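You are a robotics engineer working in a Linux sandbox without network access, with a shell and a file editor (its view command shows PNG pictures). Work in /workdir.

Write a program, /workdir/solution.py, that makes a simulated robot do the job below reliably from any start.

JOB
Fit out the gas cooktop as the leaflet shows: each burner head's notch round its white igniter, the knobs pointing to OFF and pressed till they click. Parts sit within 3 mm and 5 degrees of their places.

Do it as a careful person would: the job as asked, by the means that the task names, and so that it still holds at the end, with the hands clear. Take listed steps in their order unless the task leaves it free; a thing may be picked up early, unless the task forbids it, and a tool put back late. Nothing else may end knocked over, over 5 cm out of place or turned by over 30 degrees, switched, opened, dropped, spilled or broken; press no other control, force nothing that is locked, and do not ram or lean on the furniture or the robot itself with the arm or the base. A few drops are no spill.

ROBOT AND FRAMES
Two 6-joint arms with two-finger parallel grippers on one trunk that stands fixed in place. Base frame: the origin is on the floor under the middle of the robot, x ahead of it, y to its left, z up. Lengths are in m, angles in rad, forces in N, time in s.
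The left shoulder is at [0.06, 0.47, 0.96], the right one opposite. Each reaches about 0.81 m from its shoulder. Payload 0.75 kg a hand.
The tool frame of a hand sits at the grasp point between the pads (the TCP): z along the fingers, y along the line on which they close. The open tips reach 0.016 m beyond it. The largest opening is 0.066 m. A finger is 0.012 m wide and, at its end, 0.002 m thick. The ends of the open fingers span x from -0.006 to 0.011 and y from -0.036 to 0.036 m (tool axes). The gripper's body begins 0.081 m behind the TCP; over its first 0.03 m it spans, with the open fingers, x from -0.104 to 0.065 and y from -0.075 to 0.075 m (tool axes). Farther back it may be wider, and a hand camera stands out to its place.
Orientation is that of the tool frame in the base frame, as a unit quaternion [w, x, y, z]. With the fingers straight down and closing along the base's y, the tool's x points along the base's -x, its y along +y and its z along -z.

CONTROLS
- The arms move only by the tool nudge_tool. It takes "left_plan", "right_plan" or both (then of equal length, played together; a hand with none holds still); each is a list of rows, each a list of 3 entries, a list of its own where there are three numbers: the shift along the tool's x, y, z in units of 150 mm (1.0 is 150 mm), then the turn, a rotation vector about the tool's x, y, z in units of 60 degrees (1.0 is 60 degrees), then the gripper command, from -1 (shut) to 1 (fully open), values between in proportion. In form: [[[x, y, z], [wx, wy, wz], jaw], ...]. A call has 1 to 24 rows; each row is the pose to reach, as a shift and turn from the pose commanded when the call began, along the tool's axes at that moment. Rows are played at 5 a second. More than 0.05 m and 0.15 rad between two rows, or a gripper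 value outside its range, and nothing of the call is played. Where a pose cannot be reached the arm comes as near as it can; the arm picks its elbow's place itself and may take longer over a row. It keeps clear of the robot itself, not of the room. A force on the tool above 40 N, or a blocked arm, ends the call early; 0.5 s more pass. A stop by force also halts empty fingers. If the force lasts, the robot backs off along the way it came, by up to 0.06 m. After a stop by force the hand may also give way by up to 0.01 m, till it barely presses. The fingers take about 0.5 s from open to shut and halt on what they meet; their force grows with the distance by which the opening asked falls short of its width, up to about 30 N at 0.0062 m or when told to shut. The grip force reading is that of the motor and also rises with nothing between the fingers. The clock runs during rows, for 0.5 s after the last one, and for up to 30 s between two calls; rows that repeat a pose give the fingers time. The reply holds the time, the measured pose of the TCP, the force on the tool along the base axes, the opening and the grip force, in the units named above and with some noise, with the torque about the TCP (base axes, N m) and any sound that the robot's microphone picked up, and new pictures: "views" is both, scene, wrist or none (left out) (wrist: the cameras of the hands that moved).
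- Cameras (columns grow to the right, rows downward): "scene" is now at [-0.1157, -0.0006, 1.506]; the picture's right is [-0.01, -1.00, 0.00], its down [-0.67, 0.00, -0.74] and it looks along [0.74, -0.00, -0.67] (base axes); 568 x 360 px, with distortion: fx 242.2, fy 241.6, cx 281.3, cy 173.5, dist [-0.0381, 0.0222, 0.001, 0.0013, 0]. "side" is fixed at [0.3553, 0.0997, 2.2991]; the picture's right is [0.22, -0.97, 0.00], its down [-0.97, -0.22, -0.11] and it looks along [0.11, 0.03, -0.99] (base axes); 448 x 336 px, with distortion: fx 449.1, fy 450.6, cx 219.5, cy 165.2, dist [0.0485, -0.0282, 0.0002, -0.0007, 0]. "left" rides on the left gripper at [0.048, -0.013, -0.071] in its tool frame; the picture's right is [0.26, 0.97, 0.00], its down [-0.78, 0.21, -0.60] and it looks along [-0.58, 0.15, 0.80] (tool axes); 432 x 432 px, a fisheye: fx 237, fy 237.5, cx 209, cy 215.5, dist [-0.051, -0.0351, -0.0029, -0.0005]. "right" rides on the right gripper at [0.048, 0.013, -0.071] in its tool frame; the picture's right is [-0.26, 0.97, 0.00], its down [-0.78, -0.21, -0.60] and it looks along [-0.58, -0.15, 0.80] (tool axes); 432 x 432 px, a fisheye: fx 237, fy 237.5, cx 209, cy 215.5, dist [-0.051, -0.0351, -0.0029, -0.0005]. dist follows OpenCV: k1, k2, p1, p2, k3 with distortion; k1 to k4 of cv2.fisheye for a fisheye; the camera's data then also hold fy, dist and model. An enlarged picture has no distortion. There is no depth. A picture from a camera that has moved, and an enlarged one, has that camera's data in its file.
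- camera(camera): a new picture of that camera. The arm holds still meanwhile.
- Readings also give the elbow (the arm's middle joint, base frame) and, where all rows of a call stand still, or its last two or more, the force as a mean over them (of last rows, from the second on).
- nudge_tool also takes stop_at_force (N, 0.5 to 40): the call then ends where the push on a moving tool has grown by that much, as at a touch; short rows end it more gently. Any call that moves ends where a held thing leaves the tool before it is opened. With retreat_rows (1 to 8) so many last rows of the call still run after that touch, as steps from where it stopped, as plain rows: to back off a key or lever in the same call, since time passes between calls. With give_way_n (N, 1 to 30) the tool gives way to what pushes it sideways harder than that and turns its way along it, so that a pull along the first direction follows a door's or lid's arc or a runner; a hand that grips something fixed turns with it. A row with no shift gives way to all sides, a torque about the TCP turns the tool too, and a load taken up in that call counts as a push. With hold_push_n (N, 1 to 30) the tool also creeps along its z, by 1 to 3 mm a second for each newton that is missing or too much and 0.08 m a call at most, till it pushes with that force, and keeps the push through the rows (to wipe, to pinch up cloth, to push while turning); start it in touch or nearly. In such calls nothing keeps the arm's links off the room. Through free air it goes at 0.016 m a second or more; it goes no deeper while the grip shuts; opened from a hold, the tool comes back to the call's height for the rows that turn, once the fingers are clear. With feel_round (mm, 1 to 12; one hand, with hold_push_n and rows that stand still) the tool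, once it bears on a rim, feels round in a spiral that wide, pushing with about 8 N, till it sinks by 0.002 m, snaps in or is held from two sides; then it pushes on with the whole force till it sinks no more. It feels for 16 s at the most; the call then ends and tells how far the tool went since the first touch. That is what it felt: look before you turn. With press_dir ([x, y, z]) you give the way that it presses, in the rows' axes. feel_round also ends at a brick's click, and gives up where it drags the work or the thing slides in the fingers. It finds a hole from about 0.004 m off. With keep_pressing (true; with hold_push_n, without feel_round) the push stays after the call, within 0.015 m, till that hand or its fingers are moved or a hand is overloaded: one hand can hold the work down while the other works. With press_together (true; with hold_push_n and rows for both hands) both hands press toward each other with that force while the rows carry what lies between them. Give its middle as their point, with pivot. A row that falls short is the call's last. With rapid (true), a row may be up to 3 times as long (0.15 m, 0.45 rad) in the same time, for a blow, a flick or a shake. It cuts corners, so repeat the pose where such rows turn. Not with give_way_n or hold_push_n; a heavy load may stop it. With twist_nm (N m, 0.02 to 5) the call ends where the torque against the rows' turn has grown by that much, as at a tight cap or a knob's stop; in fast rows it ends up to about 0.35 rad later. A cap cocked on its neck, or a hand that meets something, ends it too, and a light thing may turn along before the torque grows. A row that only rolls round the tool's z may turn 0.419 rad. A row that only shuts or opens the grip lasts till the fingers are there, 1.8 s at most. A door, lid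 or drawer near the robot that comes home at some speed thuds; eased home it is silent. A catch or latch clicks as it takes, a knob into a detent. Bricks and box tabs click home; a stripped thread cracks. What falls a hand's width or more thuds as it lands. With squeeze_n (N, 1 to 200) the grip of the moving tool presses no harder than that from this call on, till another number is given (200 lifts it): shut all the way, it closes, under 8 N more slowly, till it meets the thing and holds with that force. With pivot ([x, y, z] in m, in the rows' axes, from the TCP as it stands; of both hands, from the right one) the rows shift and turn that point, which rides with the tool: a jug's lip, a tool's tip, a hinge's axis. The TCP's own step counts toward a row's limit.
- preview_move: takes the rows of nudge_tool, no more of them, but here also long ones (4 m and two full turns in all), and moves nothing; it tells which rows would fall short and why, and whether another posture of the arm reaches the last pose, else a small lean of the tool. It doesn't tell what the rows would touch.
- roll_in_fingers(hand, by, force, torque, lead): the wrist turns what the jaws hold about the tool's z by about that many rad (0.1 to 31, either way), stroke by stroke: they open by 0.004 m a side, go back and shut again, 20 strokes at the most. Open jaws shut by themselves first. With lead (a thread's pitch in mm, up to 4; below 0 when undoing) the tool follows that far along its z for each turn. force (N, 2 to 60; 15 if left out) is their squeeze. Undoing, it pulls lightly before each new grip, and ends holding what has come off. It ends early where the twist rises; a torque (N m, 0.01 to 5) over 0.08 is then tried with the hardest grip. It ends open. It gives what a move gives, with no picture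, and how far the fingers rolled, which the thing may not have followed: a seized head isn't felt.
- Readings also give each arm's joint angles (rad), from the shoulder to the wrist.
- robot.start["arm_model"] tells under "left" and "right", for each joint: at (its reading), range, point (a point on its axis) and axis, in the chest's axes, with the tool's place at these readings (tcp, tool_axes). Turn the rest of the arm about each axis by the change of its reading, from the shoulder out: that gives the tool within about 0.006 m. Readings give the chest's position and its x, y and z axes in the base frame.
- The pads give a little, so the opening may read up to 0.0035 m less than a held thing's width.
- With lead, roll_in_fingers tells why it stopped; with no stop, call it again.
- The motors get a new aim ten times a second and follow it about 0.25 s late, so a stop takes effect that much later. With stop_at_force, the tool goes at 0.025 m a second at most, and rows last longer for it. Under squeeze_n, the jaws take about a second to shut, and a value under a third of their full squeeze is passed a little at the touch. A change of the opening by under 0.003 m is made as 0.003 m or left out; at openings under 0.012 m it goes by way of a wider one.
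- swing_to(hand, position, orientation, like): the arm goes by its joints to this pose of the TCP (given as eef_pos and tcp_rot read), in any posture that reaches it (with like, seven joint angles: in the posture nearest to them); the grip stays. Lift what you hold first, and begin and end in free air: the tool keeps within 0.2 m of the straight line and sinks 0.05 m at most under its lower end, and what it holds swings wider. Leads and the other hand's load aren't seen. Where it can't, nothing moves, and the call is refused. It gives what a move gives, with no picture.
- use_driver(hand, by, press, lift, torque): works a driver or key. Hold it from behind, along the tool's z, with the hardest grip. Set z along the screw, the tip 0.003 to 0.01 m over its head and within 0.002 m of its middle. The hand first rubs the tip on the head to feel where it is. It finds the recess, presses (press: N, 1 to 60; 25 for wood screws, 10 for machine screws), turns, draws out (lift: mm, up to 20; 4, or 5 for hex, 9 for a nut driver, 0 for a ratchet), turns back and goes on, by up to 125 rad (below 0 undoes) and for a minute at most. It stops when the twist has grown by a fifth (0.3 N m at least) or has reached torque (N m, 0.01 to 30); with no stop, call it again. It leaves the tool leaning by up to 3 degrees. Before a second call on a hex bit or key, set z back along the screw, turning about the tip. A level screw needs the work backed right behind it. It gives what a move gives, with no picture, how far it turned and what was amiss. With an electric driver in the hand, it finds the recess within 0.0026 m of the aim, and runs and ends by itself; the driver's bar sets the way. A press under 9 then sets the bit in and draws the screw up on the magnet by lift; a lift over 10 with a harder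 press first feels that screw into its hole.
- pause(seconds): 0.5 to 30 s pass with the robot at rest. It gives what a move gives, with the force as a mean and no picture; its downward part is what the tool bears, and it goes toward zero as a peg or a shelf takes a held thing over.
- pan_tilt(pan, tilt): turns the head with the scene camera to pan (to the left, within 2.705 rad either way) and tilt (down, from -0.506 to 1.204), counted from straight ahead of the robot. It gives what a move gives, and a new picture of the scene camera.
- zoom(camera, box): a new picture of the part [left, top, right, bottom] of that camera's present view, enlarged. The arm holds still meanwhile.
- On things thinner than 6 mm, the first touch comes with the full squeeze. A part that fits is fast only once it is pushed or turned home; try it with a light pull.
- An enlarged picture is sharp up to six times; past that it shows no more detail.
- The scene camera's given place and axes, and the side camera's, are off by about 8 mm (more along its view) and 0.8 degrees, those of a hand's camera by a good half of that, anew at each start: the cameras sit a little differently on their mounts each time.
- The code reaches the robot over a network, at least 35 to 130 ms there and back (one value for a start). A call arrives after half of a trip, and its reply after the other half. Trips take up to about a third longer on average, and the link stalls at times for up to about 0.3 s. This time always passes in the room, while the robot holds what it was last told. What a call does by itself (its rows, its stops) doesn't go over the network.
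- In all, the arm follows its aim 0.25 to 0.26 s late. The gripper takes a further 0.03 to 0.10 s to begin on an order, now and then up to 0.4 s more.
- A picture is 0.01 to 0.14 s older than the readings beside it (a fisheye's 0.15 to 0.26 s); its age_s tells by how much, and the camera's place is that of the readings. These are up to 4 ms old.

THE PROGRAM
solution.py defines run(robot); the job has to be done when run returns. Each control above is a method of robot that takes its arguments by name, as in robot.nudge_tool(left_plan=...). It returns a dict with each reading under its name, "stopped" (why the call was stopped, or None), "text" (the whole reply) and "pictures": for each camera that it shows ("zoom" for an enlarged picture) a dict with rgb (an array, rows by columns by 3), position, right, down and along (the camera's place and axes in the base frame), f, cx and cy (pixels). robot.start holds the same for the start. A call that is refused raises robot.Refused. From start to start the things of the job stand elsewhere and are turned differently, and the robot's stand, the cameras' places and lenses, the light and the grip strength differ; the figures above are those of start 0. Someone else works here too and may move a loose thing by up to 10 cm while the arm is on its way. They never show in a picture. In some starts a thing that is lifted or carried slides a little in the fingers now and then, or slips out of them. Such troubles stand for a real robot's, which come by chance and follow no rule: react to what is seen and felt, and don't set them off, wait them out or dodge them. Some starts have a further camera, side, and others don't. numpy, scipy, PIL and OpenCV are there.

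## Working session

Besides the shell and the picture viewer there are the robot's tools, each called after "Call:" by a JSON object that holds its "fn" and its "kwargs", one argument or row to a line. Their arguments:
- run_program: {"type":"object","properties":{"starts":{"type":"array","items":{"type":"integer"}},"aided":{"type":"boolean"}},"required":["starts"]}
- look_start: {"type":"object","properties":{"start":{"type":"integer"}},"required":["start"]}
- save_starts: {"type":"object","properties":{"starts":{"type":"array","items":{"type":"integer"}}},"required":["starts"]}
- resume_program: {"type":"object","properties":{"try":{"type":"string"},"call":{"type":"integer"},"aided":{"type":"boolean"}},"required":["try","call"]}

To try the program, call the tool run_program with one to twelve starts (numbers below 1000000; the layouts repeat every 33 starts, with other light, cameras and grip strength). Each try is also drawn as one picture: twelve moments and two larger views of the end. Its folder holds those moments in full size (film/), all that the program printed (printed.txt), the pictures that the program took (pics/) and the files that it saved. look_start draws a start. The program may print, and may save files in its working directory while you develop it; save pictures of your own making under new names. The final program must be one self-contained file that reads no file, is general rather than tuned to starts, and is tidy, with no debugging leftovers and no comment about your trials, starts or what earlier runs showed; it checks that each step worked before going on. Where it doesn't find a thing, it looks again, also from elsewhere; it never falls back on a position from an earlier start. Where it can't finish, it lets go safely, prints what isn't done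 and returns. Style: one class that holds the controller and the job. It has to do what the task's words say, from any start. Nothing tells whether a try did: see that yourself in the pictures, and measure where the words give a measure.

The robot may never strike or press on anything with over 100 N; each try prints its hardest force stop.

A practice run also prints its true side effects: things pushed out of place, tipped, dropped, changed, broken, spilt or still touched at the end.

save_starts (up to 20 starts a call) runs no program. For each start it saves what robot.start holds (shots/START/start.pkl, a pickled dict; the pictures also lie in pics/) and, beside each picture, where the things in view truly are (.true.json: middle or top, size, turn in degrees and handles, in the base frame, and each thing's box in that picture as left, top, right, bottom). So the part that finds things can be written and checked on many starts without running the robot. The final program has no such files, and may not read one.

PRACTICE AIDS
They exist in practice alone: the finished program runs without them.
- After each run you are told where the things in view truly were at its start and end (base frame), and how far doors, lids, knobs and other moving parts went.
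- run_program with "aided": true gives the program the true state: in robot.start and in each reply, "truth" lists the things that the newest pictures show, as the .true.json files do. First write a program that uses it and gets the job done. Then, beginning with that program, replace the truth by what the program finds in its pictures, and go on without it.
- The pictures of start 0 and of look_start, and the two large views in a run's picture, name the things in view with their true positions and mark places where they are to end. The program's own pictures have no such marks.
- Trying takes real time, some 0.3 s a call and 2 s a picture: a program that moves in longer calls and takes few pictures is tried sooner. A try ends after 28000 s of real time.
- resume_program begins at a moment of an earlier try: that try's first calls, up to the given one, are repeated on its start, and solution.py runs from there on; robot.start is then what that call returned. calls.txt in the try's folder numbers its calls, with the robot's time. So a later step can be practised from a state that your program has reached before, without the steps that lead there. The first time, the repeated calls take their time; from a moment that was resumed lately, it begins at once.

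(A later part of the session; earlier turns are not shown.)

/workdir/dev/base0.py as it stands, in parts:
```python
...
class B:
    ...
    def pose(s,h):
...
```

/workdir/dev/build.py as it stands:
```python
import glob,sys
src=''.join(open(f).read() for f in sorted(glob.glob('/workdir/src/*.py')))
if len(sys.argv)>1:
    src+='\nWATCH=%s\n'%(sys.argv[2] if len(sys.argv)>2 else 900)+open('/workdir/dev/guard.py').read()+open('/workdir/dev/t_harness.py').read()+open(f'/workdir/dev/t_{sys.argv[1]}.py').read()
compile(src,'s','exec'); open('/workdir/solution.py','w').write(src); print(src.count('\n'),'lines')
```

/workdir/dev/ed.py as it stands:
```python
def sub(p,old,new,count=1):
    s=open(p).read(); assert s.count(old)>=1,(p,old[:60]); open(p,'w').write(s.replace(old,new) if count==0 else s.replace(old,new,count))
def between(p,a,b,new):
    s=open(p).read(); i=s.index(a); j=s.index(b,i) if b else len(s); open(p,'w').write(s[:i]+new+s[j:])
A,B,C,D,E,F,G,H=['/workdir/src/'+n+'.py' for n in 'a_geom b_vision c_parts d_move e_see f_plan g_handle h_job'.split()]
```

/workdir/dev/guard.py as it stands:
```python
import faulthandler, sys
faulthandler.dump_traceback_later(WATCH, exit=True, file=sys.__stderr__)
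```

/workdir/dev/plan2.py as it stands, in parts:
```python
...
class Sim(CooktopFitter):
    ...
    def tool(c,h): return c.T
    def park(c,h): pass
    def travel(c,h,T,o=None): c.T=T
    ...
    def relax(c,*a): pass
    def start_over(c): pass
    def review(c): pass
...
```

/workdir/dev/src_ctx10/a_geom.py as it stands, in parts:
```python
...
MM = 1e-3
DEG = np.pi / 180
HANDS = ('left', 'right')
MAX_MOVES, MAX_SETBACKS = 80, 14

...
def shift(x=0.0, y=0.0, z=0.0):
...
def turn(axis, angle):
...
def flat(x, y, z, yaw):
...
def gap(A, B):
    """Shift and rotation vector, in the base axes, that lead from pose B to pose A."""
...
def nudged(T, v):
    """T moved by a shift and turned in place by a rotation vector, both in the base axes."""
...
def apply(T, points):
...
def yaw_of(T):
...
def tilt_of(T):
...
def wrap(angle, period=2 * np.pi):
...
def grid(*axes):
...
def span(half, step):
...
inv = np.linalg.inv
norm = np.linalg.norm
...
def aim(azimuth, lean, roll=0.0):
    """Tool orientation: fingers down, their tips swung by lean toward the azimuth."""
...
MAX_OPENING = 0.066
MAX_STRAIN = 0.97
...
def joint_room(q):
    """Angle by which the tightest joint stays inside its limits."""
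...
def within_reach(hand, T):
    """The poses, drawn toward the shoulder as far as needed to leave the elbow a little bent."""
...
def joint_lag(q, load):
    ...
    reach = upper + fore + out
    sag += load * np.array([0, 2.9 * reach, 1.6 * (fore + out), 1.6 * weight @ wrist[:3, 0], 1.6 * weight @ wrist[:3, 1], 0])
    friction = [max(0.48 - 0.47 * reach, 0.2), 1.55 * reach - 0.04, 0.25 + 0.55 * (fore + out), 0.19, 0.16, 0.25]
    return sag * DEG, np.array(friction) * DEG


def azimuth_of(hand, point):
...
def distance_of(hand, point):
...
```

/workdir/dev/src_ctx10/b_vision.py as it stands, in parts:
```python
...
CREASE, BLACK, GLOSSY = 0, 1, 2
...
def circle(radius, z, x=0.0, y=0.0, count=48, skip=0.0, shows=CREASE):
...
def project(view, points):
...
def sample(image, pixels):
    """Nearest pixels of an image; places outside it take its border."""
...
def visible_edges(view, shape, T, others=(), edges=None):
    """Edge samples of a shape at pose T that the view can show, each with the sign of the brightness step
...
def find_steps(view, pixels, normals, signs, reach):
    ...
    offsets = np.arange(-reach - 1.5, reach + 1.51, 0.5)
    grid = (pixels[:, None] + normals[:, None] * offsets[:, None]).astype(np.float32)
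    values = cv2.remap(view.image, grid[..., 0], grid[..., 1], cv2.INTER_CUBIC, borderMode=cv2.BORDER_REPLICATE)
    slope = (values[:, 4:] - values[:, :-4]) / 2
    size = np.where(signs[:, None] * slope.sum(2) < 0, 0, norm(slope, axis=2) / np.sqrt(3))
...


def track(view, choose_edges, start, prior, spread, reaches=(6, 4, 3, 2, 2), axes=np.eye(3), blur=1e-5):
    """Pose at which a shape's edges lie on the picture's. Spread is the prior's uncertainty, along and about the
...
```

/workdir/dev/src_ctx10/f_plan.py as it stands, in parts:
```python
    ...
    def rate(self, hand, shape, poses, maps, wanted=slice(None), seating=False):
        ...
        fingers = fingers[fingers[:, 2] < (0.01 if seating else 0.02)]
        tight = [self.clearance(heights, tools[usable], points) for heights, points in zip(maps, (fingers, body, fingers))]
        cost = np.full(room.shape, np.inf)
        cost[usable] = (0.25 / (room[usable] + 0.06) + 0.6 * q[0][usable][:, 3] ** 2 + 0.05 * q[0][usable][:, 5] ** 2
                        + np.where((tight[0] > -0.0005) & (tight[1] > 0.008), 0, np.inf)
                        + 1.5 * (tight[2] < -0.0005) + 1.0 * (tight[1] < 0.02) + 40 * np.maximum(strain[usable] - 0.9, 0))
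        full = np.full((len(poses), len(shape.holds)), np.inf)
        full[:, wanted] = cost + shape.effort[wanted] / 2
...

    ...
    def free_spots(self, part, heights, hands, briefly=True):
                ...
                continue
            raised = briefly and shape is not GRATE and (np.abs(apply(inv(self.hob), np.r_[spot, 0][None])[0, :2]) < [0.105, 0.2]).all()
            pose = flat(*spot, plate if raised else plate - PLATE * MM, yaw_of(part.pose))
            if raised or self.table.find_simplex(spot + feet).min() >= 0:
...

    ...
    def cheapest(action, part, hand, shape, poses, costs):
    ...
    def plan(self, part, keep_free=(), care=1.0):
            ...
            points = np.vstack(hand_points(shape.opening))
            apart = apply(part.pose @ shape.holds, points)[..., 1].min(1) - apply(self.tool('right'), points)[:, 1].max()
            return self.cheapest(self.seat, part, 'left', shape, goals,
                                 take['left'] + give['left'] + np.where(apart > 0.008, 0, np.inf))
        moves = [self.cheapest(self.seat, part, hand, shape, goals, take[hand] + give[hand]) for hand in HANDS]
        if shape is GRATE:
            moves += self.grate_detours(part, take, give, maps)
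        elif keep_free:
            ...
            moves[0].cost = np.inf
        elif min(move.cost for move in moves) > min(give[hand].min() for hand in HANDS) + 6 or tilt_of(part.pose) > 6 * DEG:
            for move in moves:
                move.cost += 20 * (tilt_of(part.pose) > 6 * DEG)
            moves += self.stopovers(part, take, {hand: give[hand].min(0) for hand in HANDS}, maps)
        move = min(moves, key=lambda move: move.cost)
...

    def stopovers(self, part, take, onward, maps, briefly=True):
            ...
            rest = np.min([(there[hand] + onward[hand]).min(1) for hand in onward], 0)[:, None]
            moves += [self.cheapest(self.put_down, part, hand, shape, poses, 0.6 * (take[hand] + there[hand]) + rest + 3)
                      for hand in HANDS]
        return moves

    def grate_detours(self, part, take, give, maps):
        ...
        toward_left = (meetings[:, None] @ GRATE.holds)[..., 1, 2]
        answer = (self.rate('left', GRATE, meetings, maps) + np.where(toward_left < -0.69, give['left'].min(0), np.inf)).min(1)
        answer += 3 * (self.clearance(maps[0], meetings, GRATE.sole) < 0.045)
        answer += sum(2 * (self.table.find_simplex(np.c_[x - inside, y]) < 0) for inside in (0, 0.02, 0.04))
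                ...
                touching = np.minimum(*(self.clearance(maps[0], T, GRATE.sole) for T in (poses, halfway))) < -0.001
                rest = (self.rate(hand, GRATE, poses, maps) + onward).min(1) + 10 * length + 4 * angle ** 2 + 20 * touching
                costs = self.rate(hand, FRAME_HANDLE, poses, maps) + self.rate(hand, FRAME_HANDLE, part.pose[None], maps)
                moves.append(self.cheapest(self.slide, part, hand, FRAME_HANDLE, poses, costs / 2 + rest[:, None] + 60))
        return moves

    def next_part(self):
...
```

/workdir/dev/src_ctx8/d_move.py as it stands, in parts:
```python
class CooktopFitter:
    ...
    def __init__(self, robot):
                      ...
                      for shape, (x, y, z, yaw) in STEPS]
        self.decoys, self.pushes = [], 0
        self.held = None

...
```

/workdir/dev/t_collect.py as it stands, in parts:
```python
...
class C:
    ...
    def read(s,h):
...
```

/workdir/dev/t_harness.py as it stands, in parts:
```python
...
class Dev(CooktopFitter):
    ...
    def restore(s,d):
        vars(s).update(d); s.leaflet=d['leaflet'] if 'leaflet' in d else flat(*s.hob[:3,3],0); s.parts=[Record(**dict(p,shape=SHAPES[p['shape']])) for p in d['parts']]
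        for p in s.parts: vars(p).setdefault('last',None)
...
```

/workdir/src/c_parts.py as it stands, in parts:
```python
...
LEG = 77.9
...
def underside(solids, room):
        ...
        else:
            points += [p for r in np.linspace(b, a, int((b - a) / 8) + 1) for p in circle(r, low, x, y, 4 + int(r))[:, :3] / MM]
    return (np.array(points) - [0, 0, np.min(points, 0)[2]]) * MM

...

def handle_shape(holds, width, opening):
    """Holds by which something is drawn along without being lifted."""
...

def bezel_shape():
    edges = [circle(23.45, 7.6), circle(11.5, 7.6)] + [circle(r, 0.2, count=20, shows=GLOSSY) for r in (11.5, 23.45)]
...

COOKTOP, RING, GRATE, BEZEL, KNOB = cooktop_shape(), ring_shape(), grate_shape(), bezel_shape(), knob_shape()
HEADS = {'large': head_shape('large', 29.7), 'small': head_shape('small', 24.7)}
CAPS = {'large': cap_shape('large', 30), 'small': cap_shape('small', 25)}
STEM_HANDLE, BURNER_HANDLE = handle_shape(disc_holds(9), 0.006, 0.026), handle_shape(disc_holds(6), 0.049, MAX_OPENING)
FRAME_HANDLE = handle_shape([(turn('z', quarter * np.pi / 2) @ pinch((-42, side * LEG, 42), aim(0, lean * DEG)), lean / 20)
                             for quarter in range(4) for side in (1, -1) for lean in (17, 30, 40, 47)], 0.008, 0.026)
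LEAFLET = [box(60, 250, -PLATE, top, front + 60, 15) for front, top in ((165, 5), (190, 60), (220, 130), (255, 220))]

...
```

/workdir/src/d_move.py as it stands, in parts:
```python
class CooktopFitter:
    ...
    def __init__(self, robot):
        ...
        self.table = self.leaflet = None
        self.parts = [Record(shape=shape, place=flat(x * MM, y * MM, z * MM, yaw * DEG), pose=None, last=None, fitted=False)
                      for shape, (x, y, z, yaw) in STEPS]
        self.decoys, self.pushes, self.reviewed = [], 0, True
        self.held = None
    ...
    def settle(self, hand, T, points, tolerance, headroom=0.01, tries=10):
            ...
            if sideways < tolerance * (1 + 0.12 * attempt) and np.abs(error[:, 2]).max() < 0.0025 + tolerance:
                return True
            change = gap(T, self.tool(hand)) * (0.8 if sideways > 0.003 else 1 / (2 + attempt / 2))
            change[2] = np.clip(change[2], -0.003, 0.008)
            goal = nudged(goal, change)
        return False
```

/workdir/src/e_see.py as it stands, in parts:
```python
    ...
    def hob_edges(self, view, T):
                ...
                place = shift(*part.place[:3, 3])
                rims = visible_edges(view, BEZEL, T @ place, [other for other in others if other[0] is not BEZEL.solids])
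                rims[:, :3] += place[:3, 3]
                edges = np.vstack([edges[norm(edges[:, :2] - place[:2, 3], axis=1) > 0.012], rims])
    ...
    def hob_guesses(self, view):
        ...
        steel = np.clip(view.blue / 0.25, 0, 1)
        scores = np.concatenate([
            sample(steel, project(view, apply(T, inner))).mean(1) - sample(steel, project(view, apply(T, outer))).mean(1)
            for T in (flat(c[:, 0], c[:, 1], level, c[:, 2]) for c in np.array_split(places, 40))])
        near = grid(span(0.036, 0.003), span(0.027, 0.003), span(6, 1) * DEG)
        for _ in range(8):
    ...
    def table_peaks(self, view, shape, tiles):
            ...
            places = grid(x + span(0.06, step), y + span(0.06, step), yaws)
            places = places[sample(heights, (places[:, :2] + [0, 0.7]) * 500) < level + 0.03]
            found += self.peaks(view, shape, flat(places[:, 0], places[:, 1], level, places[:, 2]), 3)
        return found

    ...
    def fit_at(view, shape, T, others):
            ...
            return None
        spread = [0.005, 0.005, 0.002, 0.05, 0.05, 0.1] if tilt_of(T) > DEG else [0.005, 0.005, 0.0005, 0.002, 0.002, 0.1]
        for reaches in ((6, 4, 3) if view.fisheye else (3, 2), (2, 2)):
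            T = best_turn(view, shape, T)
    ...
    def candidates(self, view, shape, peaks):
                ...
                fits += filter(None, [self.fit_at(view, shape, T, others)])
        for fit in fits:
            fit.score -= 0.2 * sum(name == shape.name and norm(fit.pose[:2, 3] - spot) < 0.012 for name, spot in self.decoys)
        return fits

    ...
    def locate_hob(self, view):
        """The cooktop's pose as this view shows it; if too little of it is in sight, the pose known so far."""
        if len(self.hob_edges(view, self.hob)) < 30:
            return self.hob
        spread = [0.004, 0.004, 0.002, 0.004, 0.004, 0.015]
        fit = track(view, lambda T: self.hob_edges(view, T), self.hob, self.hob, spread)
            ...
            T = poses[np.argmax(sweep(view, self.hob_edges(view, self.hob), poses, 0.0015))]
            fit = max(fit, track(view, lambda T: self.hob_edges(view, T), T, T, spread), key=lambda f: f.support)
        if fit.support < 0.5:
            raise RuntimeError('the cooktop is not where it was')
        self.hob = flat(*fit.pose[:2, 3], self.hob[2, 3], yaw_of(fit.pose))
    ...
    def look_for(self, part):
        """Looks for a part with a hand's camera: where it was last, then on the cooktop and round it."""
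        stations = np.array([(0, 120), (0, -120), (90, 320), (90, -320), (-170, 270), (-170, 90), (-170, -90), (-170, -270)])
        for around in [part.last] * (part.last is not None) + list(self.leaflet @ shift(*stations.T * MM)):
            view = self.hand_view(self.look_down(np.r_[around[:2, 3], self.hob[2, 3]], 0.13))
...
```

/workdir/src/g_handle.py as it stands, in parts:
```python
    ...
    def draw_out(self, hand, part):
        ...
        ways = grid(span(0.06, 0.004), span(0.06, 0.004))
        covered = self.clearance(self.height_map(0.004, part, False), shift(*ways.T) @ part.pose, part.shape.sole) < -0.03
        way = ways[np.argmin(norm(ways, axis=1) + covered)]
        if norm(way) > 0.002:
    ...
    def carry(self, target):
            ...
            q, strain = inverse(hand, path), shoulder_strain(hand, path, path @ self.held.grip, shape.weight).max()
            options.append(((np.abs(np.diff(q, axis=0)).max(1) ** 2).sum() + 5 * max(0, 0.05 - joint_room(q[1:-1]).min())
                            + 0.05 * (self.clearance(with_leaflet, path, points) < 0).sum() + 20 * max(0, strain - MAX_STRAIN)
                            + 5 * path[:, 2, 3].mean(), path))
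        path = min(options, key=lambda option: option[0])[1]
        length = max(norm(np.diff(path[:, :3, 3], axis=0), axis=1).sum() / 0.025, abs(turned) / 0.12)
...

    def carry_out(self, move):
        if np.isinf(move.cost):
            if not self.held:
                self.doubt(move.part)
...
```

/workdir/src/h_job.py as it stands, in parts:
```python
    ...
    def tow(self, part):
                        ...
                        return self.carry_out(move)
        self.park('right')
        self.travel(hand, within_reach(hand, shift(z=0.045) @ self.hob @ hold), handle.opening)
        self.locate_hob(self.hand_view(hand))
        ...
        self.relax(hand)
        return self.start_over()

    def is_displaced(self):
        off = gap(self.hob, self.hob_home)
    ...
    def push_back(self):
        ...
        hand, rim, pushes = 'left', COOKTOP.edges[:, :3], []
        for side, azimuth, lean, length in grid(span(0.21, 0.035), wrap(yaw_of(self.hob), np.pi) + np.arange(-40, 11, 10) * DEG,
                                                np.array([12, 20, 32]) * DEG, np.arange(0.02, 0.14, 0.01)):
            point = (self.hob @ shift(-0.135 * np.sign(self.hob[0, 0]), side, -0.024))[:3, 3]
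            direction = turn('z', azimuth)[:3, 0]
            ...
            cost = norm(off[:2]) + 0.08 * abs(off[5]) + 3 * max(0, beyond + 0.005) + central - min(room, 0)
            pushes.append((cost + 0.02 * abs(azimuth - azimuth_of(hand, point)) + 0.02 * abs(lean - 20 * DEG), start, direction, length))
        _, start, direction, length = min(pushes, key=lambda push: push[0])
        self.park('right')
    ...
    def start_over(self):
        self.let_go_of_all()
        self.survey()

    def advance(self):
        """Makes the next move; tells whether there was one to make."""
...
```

View /workdir/pics/m.png

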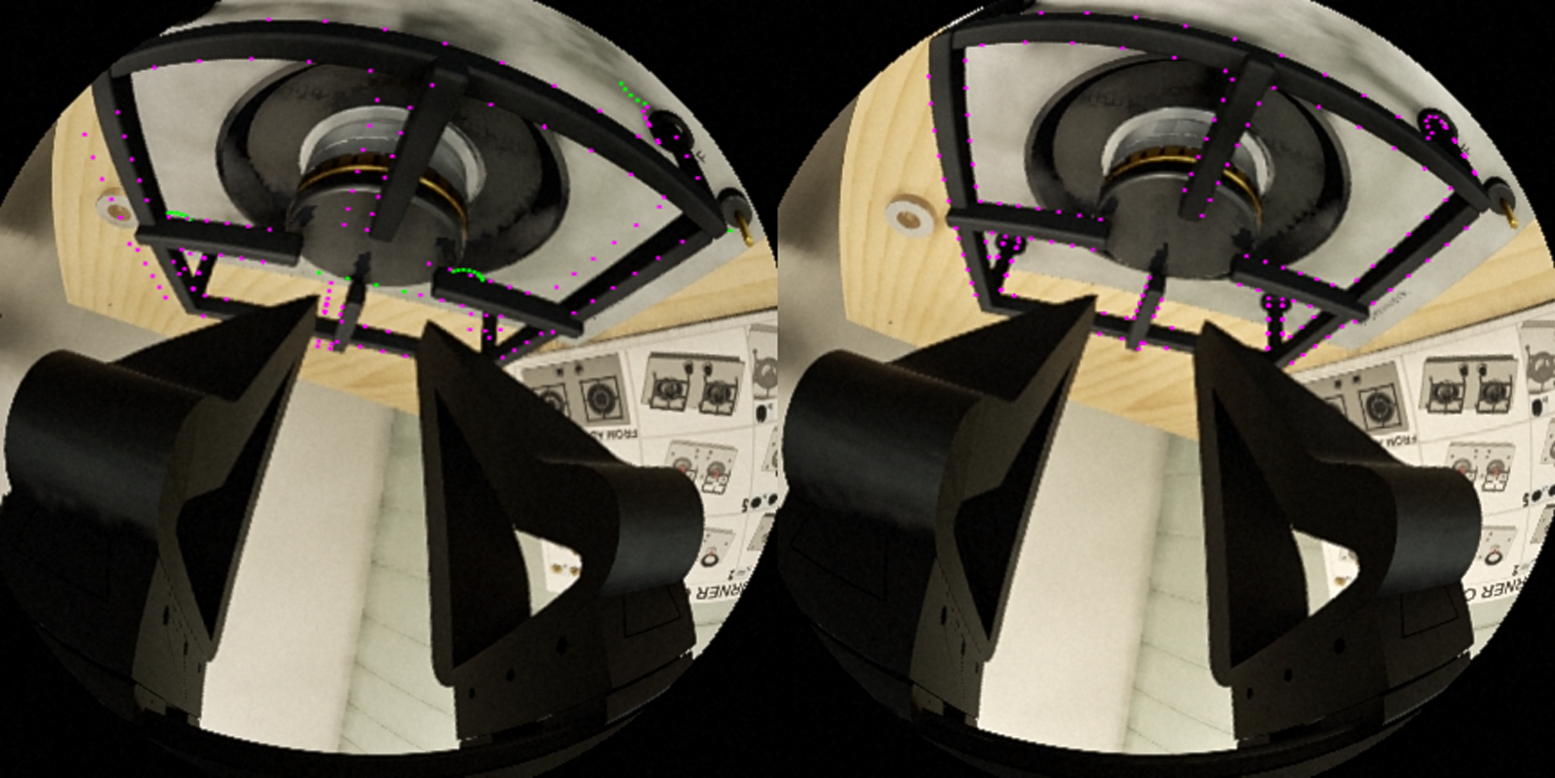

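```bash
cd /workdir; cat > /tmp/e6.py <<'EOF'
exec(open('/workdir/dev/ed.py').read())
sub(E,'''        if len(self.hob_edges(view, self.hob)) < 30:
            return self.hob
''','''        in_sight = len(self.hob_edges(view, self.hob))
        if in_sight < 30:
            return self.hob
''')
sub(E,'''            fit = max(fit, track(view, lambda T: self.hob_edges(view, T), T, T, spread), key=lambda f: f.support)
        if fit.support < 0.5:
''','''            moved = track(view, lambda T: self.hob_edges(view, T), T, T, spread)
            if moved.support > fit.support and moved.count > max(fit.count, 40):
                fit = moved
        if fit.support < 0.5 and in_sight < 60:
            return self.hob
        if fit.support < 0.5:
''')
sub(E,'''            places = places[sample(heights, (places[:, :2] + [0, 0.7]) * 500) < level + 0.03]
''','''            places = places[sample(heights, (places[:, :2] + [0, 0.7]) * 500) < level + 0.03]
            places = places[np.min([distance_of(hand, places) for hand in HANDS], 0) < 0.76 + shape.radius]
''')
sub(H,'''        self.park('right')
        self.travel(hand, within_reach(hand, shift(z=0.045)''','''        if not self.surveyed:
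            return self.start_over()
        self.travel(hand, within_reach(hand, shift(z=0.045)''')
sub(H,'''        self.let_go_of_all()
        self.survey()
''','''        self.let_go_of_all()
        self.survey()
        self.surveyed = True
''')
sub(D,"self.decoys, self.pushes, self.reviewed = [], 0, True","self.decoys, self.pushes = [], 0\n        self.surveyed, self.reviewed = False, True")
sub(G,'''    def carry_out(self, move):
''','''    def carry_out(self, move):
        self.surveyed = False
''')
sub(H,'''            return self.start_over()
        self.travel(hand, within_reach(hand, shift(z=0.045)''','''            return self.start_over()
        self.park('right')
        self.travel(hand, within_reach(hand, shift(z=0.045)''')
sub(A,"MAX_MOVES, MAX_SETBACKS = 80, 14","MAX_MOVES, MAX_SETBACKS = 100, 14")
sub('/workdir/dev/plan2.py',"    def start_over(c): pass","    surveyed=True\n    def start_over(c): pass")
sub('/workdir/dev/t_harness.py',"        vars(s).update(d);","        s.surveyed=False; vars(s).update(d);")
EOF
timeout 20 python3 /tmp/e6.py; cat > /tmp/w9.py <<'EOF'
exec(open('/workdir/dev/off.py').read())
import re
for run in sorted(glob.glob('/workdir/runs/04[24]_*'))[int(sys.argv[1])::2]:
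    k=0
    for l in open(run+'/log.txt'):
        m=re.match(r'(\d+)  hob \[(.*?) \| (.*?)\] sup (\S+) (\d+)',l)
        if not m: continue
        sh=np.array(m.group(2).split(),float); sup=float(m.group(4)); cnt=int(m.group(5)); k+=1
        if norm(sh[:2])>3 or sup<0.55 or cnt<30: print(run[14:],l.strip())
EOF
timeout 100 python3 /tmp/w9.py 0; timeout 100 python3 /tmp/w9.py 1; cat dev/plan1.py | head -30
```

```text
042_start35 225  hob [0.0 0.0 0.0 | 0.0 0.0 -0.0] sup 1.00 11
042_start35 235  hob [-0.0 0.0 0.0 | 0.0 0.0 -0.0] sup 0.86 12
042_start39 117  hob [0.0 0.0 0.0 | 0.0 0.0 0.0] sup 0.95 20
042_start50 194  hob [-0.0 0.0 0.0 | 0.0 0.0 -0.0] sup 0.53 13
042_start50 196  hob [-0.0 0.0 0.0 | 0.0 0.0 -0.0] sup 0.39 11
042_start50 352  hob [0.0 0.0 0.0 | 0.0 0.0 -0.0] sup 0.00 0
044_start20 162  hob [0.0 0.0 0.0 | 0.0 0.0 -0.0] sup 0.89 8
044_start20 164  hob [0.0 0.0 0.0 | 0.0 0.0 -0.0] sup 0.47 8
044_start20 248  hob [0.0 0.0 0.0 | 0.0 0.0 -0.0] sup 0.95 21
044_start20 432  hob [0.0 0.0 0.0 | 0.0 0.0 0.0] sup 0.91 21
044_start22 187  hob [-0.0 0.0 0.0 | 0.0 0.0 0.0] sup 0.87 19
044_start22 189  hob [-0.0 0.0 0.0 | 0.0 0.0 0.0] sup 0.66 11
044_start22 197  hob [-0.0 0.0 0.0 | 0.0 0.0 0.0] sup 0.75 21
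044_start22 310  hob [-0.0 0.0 0.0 | 0.0 0.0 0.0] sup 0.00 0
044_start22 320  hob [0.0 0.0 0.0 | 0.0 0.0 0.0] sup 0.83 10
044_start24 100  hob [-3.3 0.5 -0.4 | 0.1 0.1 0.9] sup 0.97 81
044_start24 342  hob [0.0 0.0 0.0 | 0.0 0.0 0.0] sup 0.00 0
042_start37 231  hob [0.3 -0.1 1.4 | 0.1 0.0 -0.2] sup 0.84 28
042_start43 285  hob [0.0 0.0 0.0 | 0.0 0.0 -0.0] sup 0.00 0
042_start43 296  hob [-0.6 -0.7 0.7 | 0.1 -0.1 0.1] sup 0.91 29
042_start82 362  hob [0.0 0.0 0.0 | 0.0 0.0 0.0] sup 1.00 15
044_start21 114  hob [0.0 0.0 0.0 | 0.0 0.0 0.0] sup 0.71 20
044_start21 117  hob [0.0 0.0 0.0 | 0.0 0.0 0.0] sup 0.25 7
044_start21 347  hob [0.0 0.0 0.0 | 0.0 0.0 0.0] sup 0.40 8
044_start21 415  hob [20.4 -12.3 1.2 | 0.1 0.0 -0.3] sup 0.19 4
044_start21 425  hob [-20.8 12.3 0.3 | -0.1 0.0 0.2] sup 0.98 155
044_start23 304  hob [0.0 0.0 0.0 | 0.0 0.0 0.0] sup 0.00 0
044_start25 141  hob [0.0 0.0 0.0 | 0.0 0.0 -0.0] sup 1.00 17
044_start25 143  hob [0.0 0.0 0.0 | 0.0 0.0 -0.0] sup 0.88 14
044_start25 151  hob [0.0 0.0 0.0 | 0.0 0.0 -0.0] sup 0.84 16
044_start25 153  hob [0.0 0.0 0.0 | 0.0 0.0 -0.0] sup 0.81 13
044_start25 205  hob [0.0 -0.0 0.0 | 0.0 0.0 -0.0] sup 0.95 20
044_start25 207  hob [0.0 -0.0 0.0 | 0.0 0.0 -0.0] sup 0.95 18
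044_start25 409  hob [0.4 -0.2 0.7 | 0.0 -0.0 -0.1] sup 0.86 25
import sys,glob,json,time,pickle
for f in sorted(glob.glob('/workdir/src/*.py')): src=globals().get('src','')+open(f).read()
exec(src)
np.set_printoptions(precision=2, suppress=True, linewidth=200)
def world(s):
    st=pickle.load(open(f'/workdir/shots/{s}/start.pkl','rb')); th={}
    for f in glob.glob(f'/workdir/shots/{s}/pics/*.true.json'):
        for t in json.load(open(f))['things']: th[(t['name'],tuple(t['centre']))]=t
    th=list(th.values()); c=CooktopFitter(Record(start=st,Refused=KeyError))
    h=[t for t in th if t['name']=='gas cooktop'][0]; c.hob=flat(*h['centre'][:2],TABLE+PLATE*MM,(h['yaw']+90)*DEG)
    for p in c.parts:
        m=[t for t in th if p.shape.name in t['name'] and not (p.shape.name=='knob' and 'bezel' in t['name'])]
        if not m: return None
        t=m[0]; th.remove(t); p.pose=flat(*t['centre'][:2],TABLE,(t['yaw']+{'head':-90,'knob':90}.get(p.shape.name[-4:],0))*DEG)
    c.pair_up(); c.leaflet=flat(*c.hob[:3,3],0)
    c.table=Delaunay(np.vstack([apply(p.pose,p.shape.sole) for p in c.parts]+[apply(c.hob,COOKTOP.edges[:,:3])])[:,:2])
    return c
def lean(T): return np.arccos(-T[2,2])/DEG
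if __name__=='__main__':
  for s in map(int,sys.argv[1:]):
    c=world(s)
    if c is None: print(s,'incomplete'); continue
    out=[]; t0=time.time()
    for i in range(12):
        txt=''; p=c.next_part()
        for leg in range(3):
            b=c.plan(p)
            if np.isinf(b.cost): txt+='X'; b.target=c.goal_poses(p)[0]; b.final=True
            else: txt+='%s%.0f/%.0f'%(b.hand[0].upper(),lean(b.hold),b.cost)+('' if b.final else '^>' if b.target[2,3]>0.76 else '>')
            p.pose=b.target
```

```bash
cd /workdir; python3 dev/build.py; awk 'length>120 {print FILENAME":"FNR": "length}' src/*.py; python3 -m pyflakes solution.py 2>&1 | head; python3 - <<'EOF'
import ast,re,collections
src=open('/workdir/solution.py').read(); t=ast.parse(src)
names=[n.name for n in ast.walk(t) if isinstance(n,(ast.FunctionDef,))]+[x.id for n in t.body if isinstance(n,ast.Assign) for tg in n.targets for x in ast.walk(tg) if isinstance(x,ast.Name)]
print([n for n in names if len(re.findall(r'\b'+n+r'\b',src))<2])
for f in ast.walk(t):
    if isinstance(f,ast.FunctionDef):
        used={x.id for x in ast.walk(f) if isinstance(x,ast.Name) and isinstance(x.ctx,ast.Load)}
        st={x.id for x in ast.walk(f) if isinstance(x,ast.Name) and isinstance(x.ctx,ast.Store)}|{a.arg for a in f.args.args}
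        if st-used-{'_','self'}: print(f.name,st-used-{'_','self'})
EOF
grep -n "skip\|tries\|enough=\|\.mark\b" solution.py | head -20
```

```text
1727 lines
src/a_geom.py:150: 125
src/c_parts.py:36: 128
src/c_parts.py:143: 123
src/d_move.py:21: 124
src/e_see.py:81: 121
src/e_see.py:96: 121
src/e_see.py:149: 122
src/e_see.py:167: 125
src/e_see.py:359: 125
src/f_plan.py:17: 123
src/f_plan.py:21: 122
src/f_plan.py:43: 136
src/f_plan.py:65: 121
src/f_plan.py:75: 124
src/f_plan.py:90: 121
src/f_plan.py:99: 127
src/f_plan.py:110: 123
src/f_plan.py:111: 121
src/g_handle.py:69: 122
src/g_handle.py:112: 121
src/g_handle.py:113: 126
src/h_job.py:62: 128
src/h_job.py:72: 137
python3.13: No module named pyflakes
['__init__']
189:def circle(radius, z, x=0.0, y=0.0, count=48, skip=0.0, shows=CREASE):
190:    a = skip + (np.arange(count) + 0.5) * (2 * np.pi - 2 * skip) / count
366:def sweep(view, edges, poses, half_width, enough=0.7):
390:    if shape.mark is None:
393:    mark = np.c_[shape.mark[:, :6], np.zeros(len(shape.mark))]
446:    shape.edges = shape.plain if shape.mark is None else np.vstack([shape.plain, shape.mark])
737:    def settle(self, hand, T, points, tolerance, headroom=0.01, tries=10):
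741:        for attempt in range(tries):
1074:            if shape.mark is not None:
```

```bash
cd /workdir; timeout 300 python3 dev/plan2.py 0 4 7 12 16 | sed 's/ [0-9]*s$//' > /tmp/plan_before.txt; cat > /tmp/e7.py <<'EOF'
exec(open('/workdir/dev/ed.py').read())
sub(A,'''    sag += load * np.array([0, 2.9 * reach, 1.6 * (fore + out), 1.6 * weight @ wrist[:3, 0], 1.6 * weight @ wrist[:3, 1], 0])
''','''    sag += load * np.r_[0, 2.9 * reach, 1.6 * (fore + out), 1.6 * weight @ wrist[:3, :2], 0]
''')
sub(B,'''def circle(radius, z, x=0.0, y=0.0, count=48, skip=0.0, shows=CREASE):
    a = skip + (np.arange(count) + 0.5) * (2 * np.pi - 2 * skip) / count
''','''def circle(radius, z, x=0.0, y=0.0, count=48, shows=CREASE):
    a = (np.arange(count) + 0.5) * 2 * np.pi / count
''')
sub(B,'''    grid = (pixels[:, None] + normals[:, None] * offsets[:, None]).astype(np.float32)
    values = cv2.remap(view.image, grid[..., 0], grid[..., 1], cv2.INTER_CUBIC, borderMode=cv2.BORDER_REPLICATE)
''','''    spots = (pixels[:, None] + normals[:, None] * offsets[:, None]).astype(np.float32)
    values = cv2.remap(view.image, spots[..., 0], spots[..., 1], cv2.INTER_CUBIC, borderMode=cv2.BORDER_REPLICATE)
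''')
sub(C,'''            points += [p for r in np.linspace(b, a, int((b - a) / 8) + 1) for p in circle(r, low, x, y, 4 + int(r))[:, :3] / MM]
''','''            for radius in np.linspace(b, a, int((b - a) / 8) + 1):
                points += list(circle(radius, low, x, y, 4 + int(radius))[:, :3] / MM)
''')
sub(C,'''STEM_HANDLE, BURNER_HANDLE = handle_shape(disc_holds(9), 0.006, 0.026), handle_shape(disc_holds(6), 0.049, MAX_OPENING)
FRAME_HANDLE = handle_shape([(turn('z', quarter * np.pi / 2) @ pinch((-42, side * LEG, 42), aim(0, lean * DEG)), lean / 20)
                             for quarter in range(4) for side in (1, -1) for lean in (17, 30, 40, 47)], 0.008, 0.026)
''','''STEM_HANDLE = handle_shape(disc_holds(9), 0.006, 0.026)
BURNER_HANDLE = handle_shape(disc_holds(6), 0.049, MAX_OPENING)
FRAME_HANDLE = handle_shape(frame_holds(), 0.008, 0.026)
''')
between(C,"def handle_shape(","def bezel_shape(","")
sub(C,'''COOKTOP, RING, GRATE''','''def frame_holds():
    return [(turn('z', quarter * np.pi / 2) @ pinch((-42, side * LEG, 42), aim(0, lean * DEG)), lean / 20)
            for quarter in range(4) for side in (1, -1) for lean in (17, 30, 40, 47)]


def handle_shape(holds, width, opening):
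    """Holds by which something is drawn along without being lifted."""
    return Record(holds=np.array([h[0] for h in holds]), effort=np.array([h[1] for h in holds]), width=width,
                  opening=opening, clear=0.0, weight=0.0)


COOKTOP, RING, GRATE''')
sub(D,'''        self.parts = [Record(shape=shape, place=flat(x * MM, y * MM, z * MM, yaw * DEG), pose=None, last=None, fitted=False)
                      for shape, (x, y, z, yaw) in STEPS]
''','''        self.parts = [Record(shape=shape, place=flat(x * MM, y * MM, z * MM, yaw * DEG), pose=None, last=None,
                             fitted=False) for shape, (x, y, z, yaw) in STEPS]
''')
sub(D,"tolerance, headroom=0.01, tries=10):","tolerance, headroom=0.01):")
sub(D,"for attempt in range(tries):","for attempt in range(10):")
sub(D,'''                return True
            change = gap(T, self.tool(hand))''','''                break
            change = gap(T, self.tool(hand))''')
sub(D,'''            goal = nudged(goal, change)
        return False
''','''            goal = nudged(goal, change)
''')
sub(E,'''                rims = visible_edges(view, BEZEL, T @ place, [other for other in others if other[0] is not BEZEL.solids])
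''','''                rims = visible_edges(view, BEZEL, T @ place, [item for item in others if item[0] is not BEZEL.solids])
''')
sub(E,'''        scores = np.concatenate([
            sample(steel, project(view, apply(T, inner))).mean(1) - sample(steel, project(view, apply(T, outer))).mean(1)
            for T in (flat(c[:, 0], c[:, 1], level, c[:, 2]) for c in np.array_split(places, 40))])
''','''        scores = np.concatenate([
            (sample(steel, project(view, apply(T, inner))) - sample(steel, project(view, apply(T, outer)))).mean(1)
            for T in (flat(c[:, 0], c[:, 1], level, c[:, 2]) for c in np.array_split(places, 40))])
''')
sub(E,'''        spread = [0.005, 0.005, 0.002, 0.05, 0.05, 0.1] if tilt_of(T) > DEG else [0.005, 0.005, 0.0005, 0.002, 0.002, 0.1]
''','''        spread = [0.005, 0.005] + ([0.002, 0.05, 0.05] if tilt_of(T) > DEG else [0.0005, 0.002, 0.002]) + [0.1]
''')
sub(E,'''        for fit in fits:
            fit.score -= 0.2 * sum(name == shape.name and norm(fit.pose[:2, 3] - spot) < 0.012 for name, spot in self.decoys)
''','''        decoys = [spot for name, spot in self.decoys if name == shape.name]
        for fit in fits:
            fit.score -= 0.2 * sum(norm(fit.pose[:2, 3] - spot) < 0.012 for spot in decoys)
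''')
sub(E,'''        stations = np.array([(0, 120), (0, -120), (90, 320), (90, -320), (-170, 270), (-170, 90), (-170, -90), (-170, -270)])
''','''        stations = np.array([(0, 120), (0, -120), (90, 320), (90, -320), *grid([-170], [270, 90, -90, -270])])
''')
sub(F,'''        tight = [self.clearance(heights, tools[usable], points) for heights, points in zip(maps, (fingers, body, fingers))]
        cost = np.full(room.shape, np.inf)
        cost[usable] = (0.25 / (room[usable] + 0.06) + 0.6 * q[0][usable][:, 3] ** 2 + 0.05 * q[0][usable][:, 5] ** 2
                        + np.where((tight[0] > -0.0005) & (tight[1] > 0.008), 0, np.inf)
                        + 1.5 * (tight[2] < -0.0005) + 1.0 * (tight[1] < 0.02) + 40 * np.maximum(strain[usable] - 0.9, 0))
''','''        at_fingers, at_body, to_spare = (self.clearance(heights, tools[usable], points)
                                         for heights, points in zip(maps, (fingers, body, fingers)))
        cost = np.full(room.shape, np.inf)
        cost[usable] = (0.25 / (room[usable] + 0.06) + 0.6 * q[0][usable][:, 3] ** 2 + 0.05 * q[0][usable][:, 5] ** 2
                        + np.where((at_fingers > -0.0005) & (at_body > 0.008), 0, np.inf)
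                        + 1.5 * (to_spare < -0.0005) + (at_body < 0.02) + 40 * np.maximum(strain[usable] - 0.9, 0))
''')
sub(F,'''            raised = briefly and shape is not GRATE and (np.abs(apply(inv(self.hob), np.r_[spot, 0][None])[0, :2]) < [0.105, 0.2]).all()
''','''            on_plate = (np.abs((inv(self.hob) @ np.r_[spot, 0, 1])[:2]) < [0.105, 0.2]).all()
            raised = on_plate and briefly and shape is not GRATE
''')
sub(F,'''            apart = apply(part.pose @ shape.holds, points)[..., 1].min(1) - apply(self.tool('right'), points)[:, 1].max()
''','''            rightmost = apply(part.pose @ shape.holds, points)[..., 1].min(1)
            apart = rightmost - apply(self.tool('right'), points)[:, 1].max()
''')
sub(F,'''        moves = [self.cheapest(self.seat, part, hand, shape, goals, take[hand] + give[hand]) for hand in HANDS]
''','''        moves = [self.cheapest(self.seat, part, hand, shape, goals, take[hand] + give[hand]) for hand in HANDS]
        askew = tilt_of(part.pose) > 6 * DEG
''')
sub(F,'''        elif min(move.cost for move in moves) > min(give[hand].min() for hand in HANDS) + 6 or tilt_of(part.pose) > 6 * DEG:
            for move in moves:
                move.cost += 20 * (tilt_of(part.pose) > 6 * DEG)
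''','''        elif askew or min(move.cost for move in moves) > min(give[hand].min() for hand in HANDS) + 6:
            for move in moves:
                move.cost += 20 * askew
''')
sub(F,'''            moves += [self.cheapest(self.put_down, part, hand, shape, poses, 0.6 * (take[hand] + there[hand]) + rest + 3)
                      for hand in HANDS]
''','''            costs = {hand: 0.6 * (take[hand] + there[hand]) + rest + 3 for hand in HANDS}
            moves += [self.cheapest(self.put_down, part, hand, shape, poses, costs[hand]) for hand in HANDS]
''')
sub(F,'''        answer = (self.rate('left', GRATE, meetings, maps) + np.where(toward_left < -0.69, give['left'].min(0), np.inf)).min(1)
''','''        seating = np.where(toward_left < -0.69, give['left'].min(0), np.inf)
        answer = (self.rate('left', GRATE, meetings, maps) + seating).min(1)
''')
sub(F,'''                rest = (self.rate(hand, GRATE, poses, maps) + onward).min(1) + 10 * length + 4 * angle ** 2 + 20 * touching
                costs = self.rate(hand, FRAME_HANDLE, poses, maps) + self.rate(hand, FRAME_HANDLE, part.pose[None], maps)
                moves.append(self.cheapest(self.slide, part, hand, FRAME_HANDLE, poses, costs / 2 + rest[:, None] + 60))
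''','''                rest = (self.rate(hand, GRATE, poses, maps) + onward).min(1)
                rest += 60 + 10 * length + 4 * angle ** 2 + 20 * touching
                costs = sum(self.rate(hand, FRAME_HANDLE, T, maps) for T in (poses, part.pose[None])) / 2
                moves.append(self.cheapest(self.slide, part, hand, FRAME_HANDLE, poses, costs + rest[:, None]))
''')
sub(G,'''        covered = self.clearance(self.height_map(0.004, part, False), shift(*ways.T) @ part.pose, part.shape.sole) < -0.03
''','''        heights = self.height_map(0.004, part, False)
        covered = self.clearance(heights, shift(*ways.T) @ part.pose, part.shape.sole) < -0.03
''')
sub(G,'''            options.append(((np.abs(np.diff(q, axis=0)).max(1) ** 2).sum() + 5 * max(0, 0.05 - joint_room(q[1:-1]).min())
                            + 0.05 * (self.clearance(with_leaflet, path, points) < 0).sum() + 20 * max(0, strain - MAX_STRAIN)
                            + 5 * path[:, 2, 3].mean(), path))
''','''            cost = (np.abs(np.diff(q, axis=0)).max(1) ** 2).sum() + 5 * path[:, 2, 3].mean()
            cost += 5 * max(0, 0.05 - joint_room(q[1:-1]).min()) + 20 * max(0, strain - MAX_STRAIN)
            options.append((cost + 0.05 * (self.clearance(with_leaflet, path, points) < 0).sum(), path))
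''')
sub(H,'''        for side, azimuth, lean, length in grid(span(0.21, 0.035), wrap(yaw_of(self.hob), np.pi) + np.arange(-40, 11, 10) * DEG,
                                                np.array([12, 20, 32]) * DEG, np.arange(0.02, 0.14, 0.01)):
''','''        azimuths = wrap(yaw_of(self.hob), np.pi) + np.arange(-40, 11, 10) * DEG
        for side, azimuth, lean, length in grid(span(0.21, 0.035), azimuths, np.array([12, 20, 32]) * DEG,
                                                np.arange(0.02, 0.14, 0.01)):
''')
sub(H,'''            pushes.append((cost + 0.02 * abs(azimuth - azimuth_of(hand, point)) + 0.02 * abs(lean - 20 * DEG), start, direction, length))
''','''            cost += 0.02 * abs(azimuth - azimuth_of(hand, point)) + 0.02 * abs(lean - 20 * DEG)
            pushes.append((cost, start, direction, length))
''')
EOF
timeout 20 python3 /tmp/e7.py; awk 'length>120 {print FILENAME":"FNR": "length}' src/*.py; timeout 300 python3 dev/plan2.py 0 4 7 12 16 | sed 's/ [0-9]*s$//' | diff - /tmp/plan_before.txt && echo same; grep -n "settle(" src/*.py dev/t_*.py | grep -v "^src.*def " | cut -c1-140 | head -12
```

```text
same
src/g_handle.py:32:        self.settle(hand, shift(z=depth) @ part.pose @ move.hold, tips, 0.002)
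src/g_handle.py:35:        self.settle(hand, part.pose @ move.hold, tips, 0.0012, depth)
src/g_handle.py:124:        self.settle(self.held.hand, shift(z=height) @ target @ inv(grip), apply(grip, shape.pegs), tolerance)
src/h_job.py:49:        self.settle(hand, self.hob @ hold, finger_tips(handle.opening), 0.0015, 0.025)
dev/t_a.py:13:        s.settle(h,pose()@hold,tips,0.0015,0.02); rep('down')
```

```bash
cd /workdir; python3 dev/build.py b 6000; cp -r src dev/src_045
```

```text
1868 lines
```

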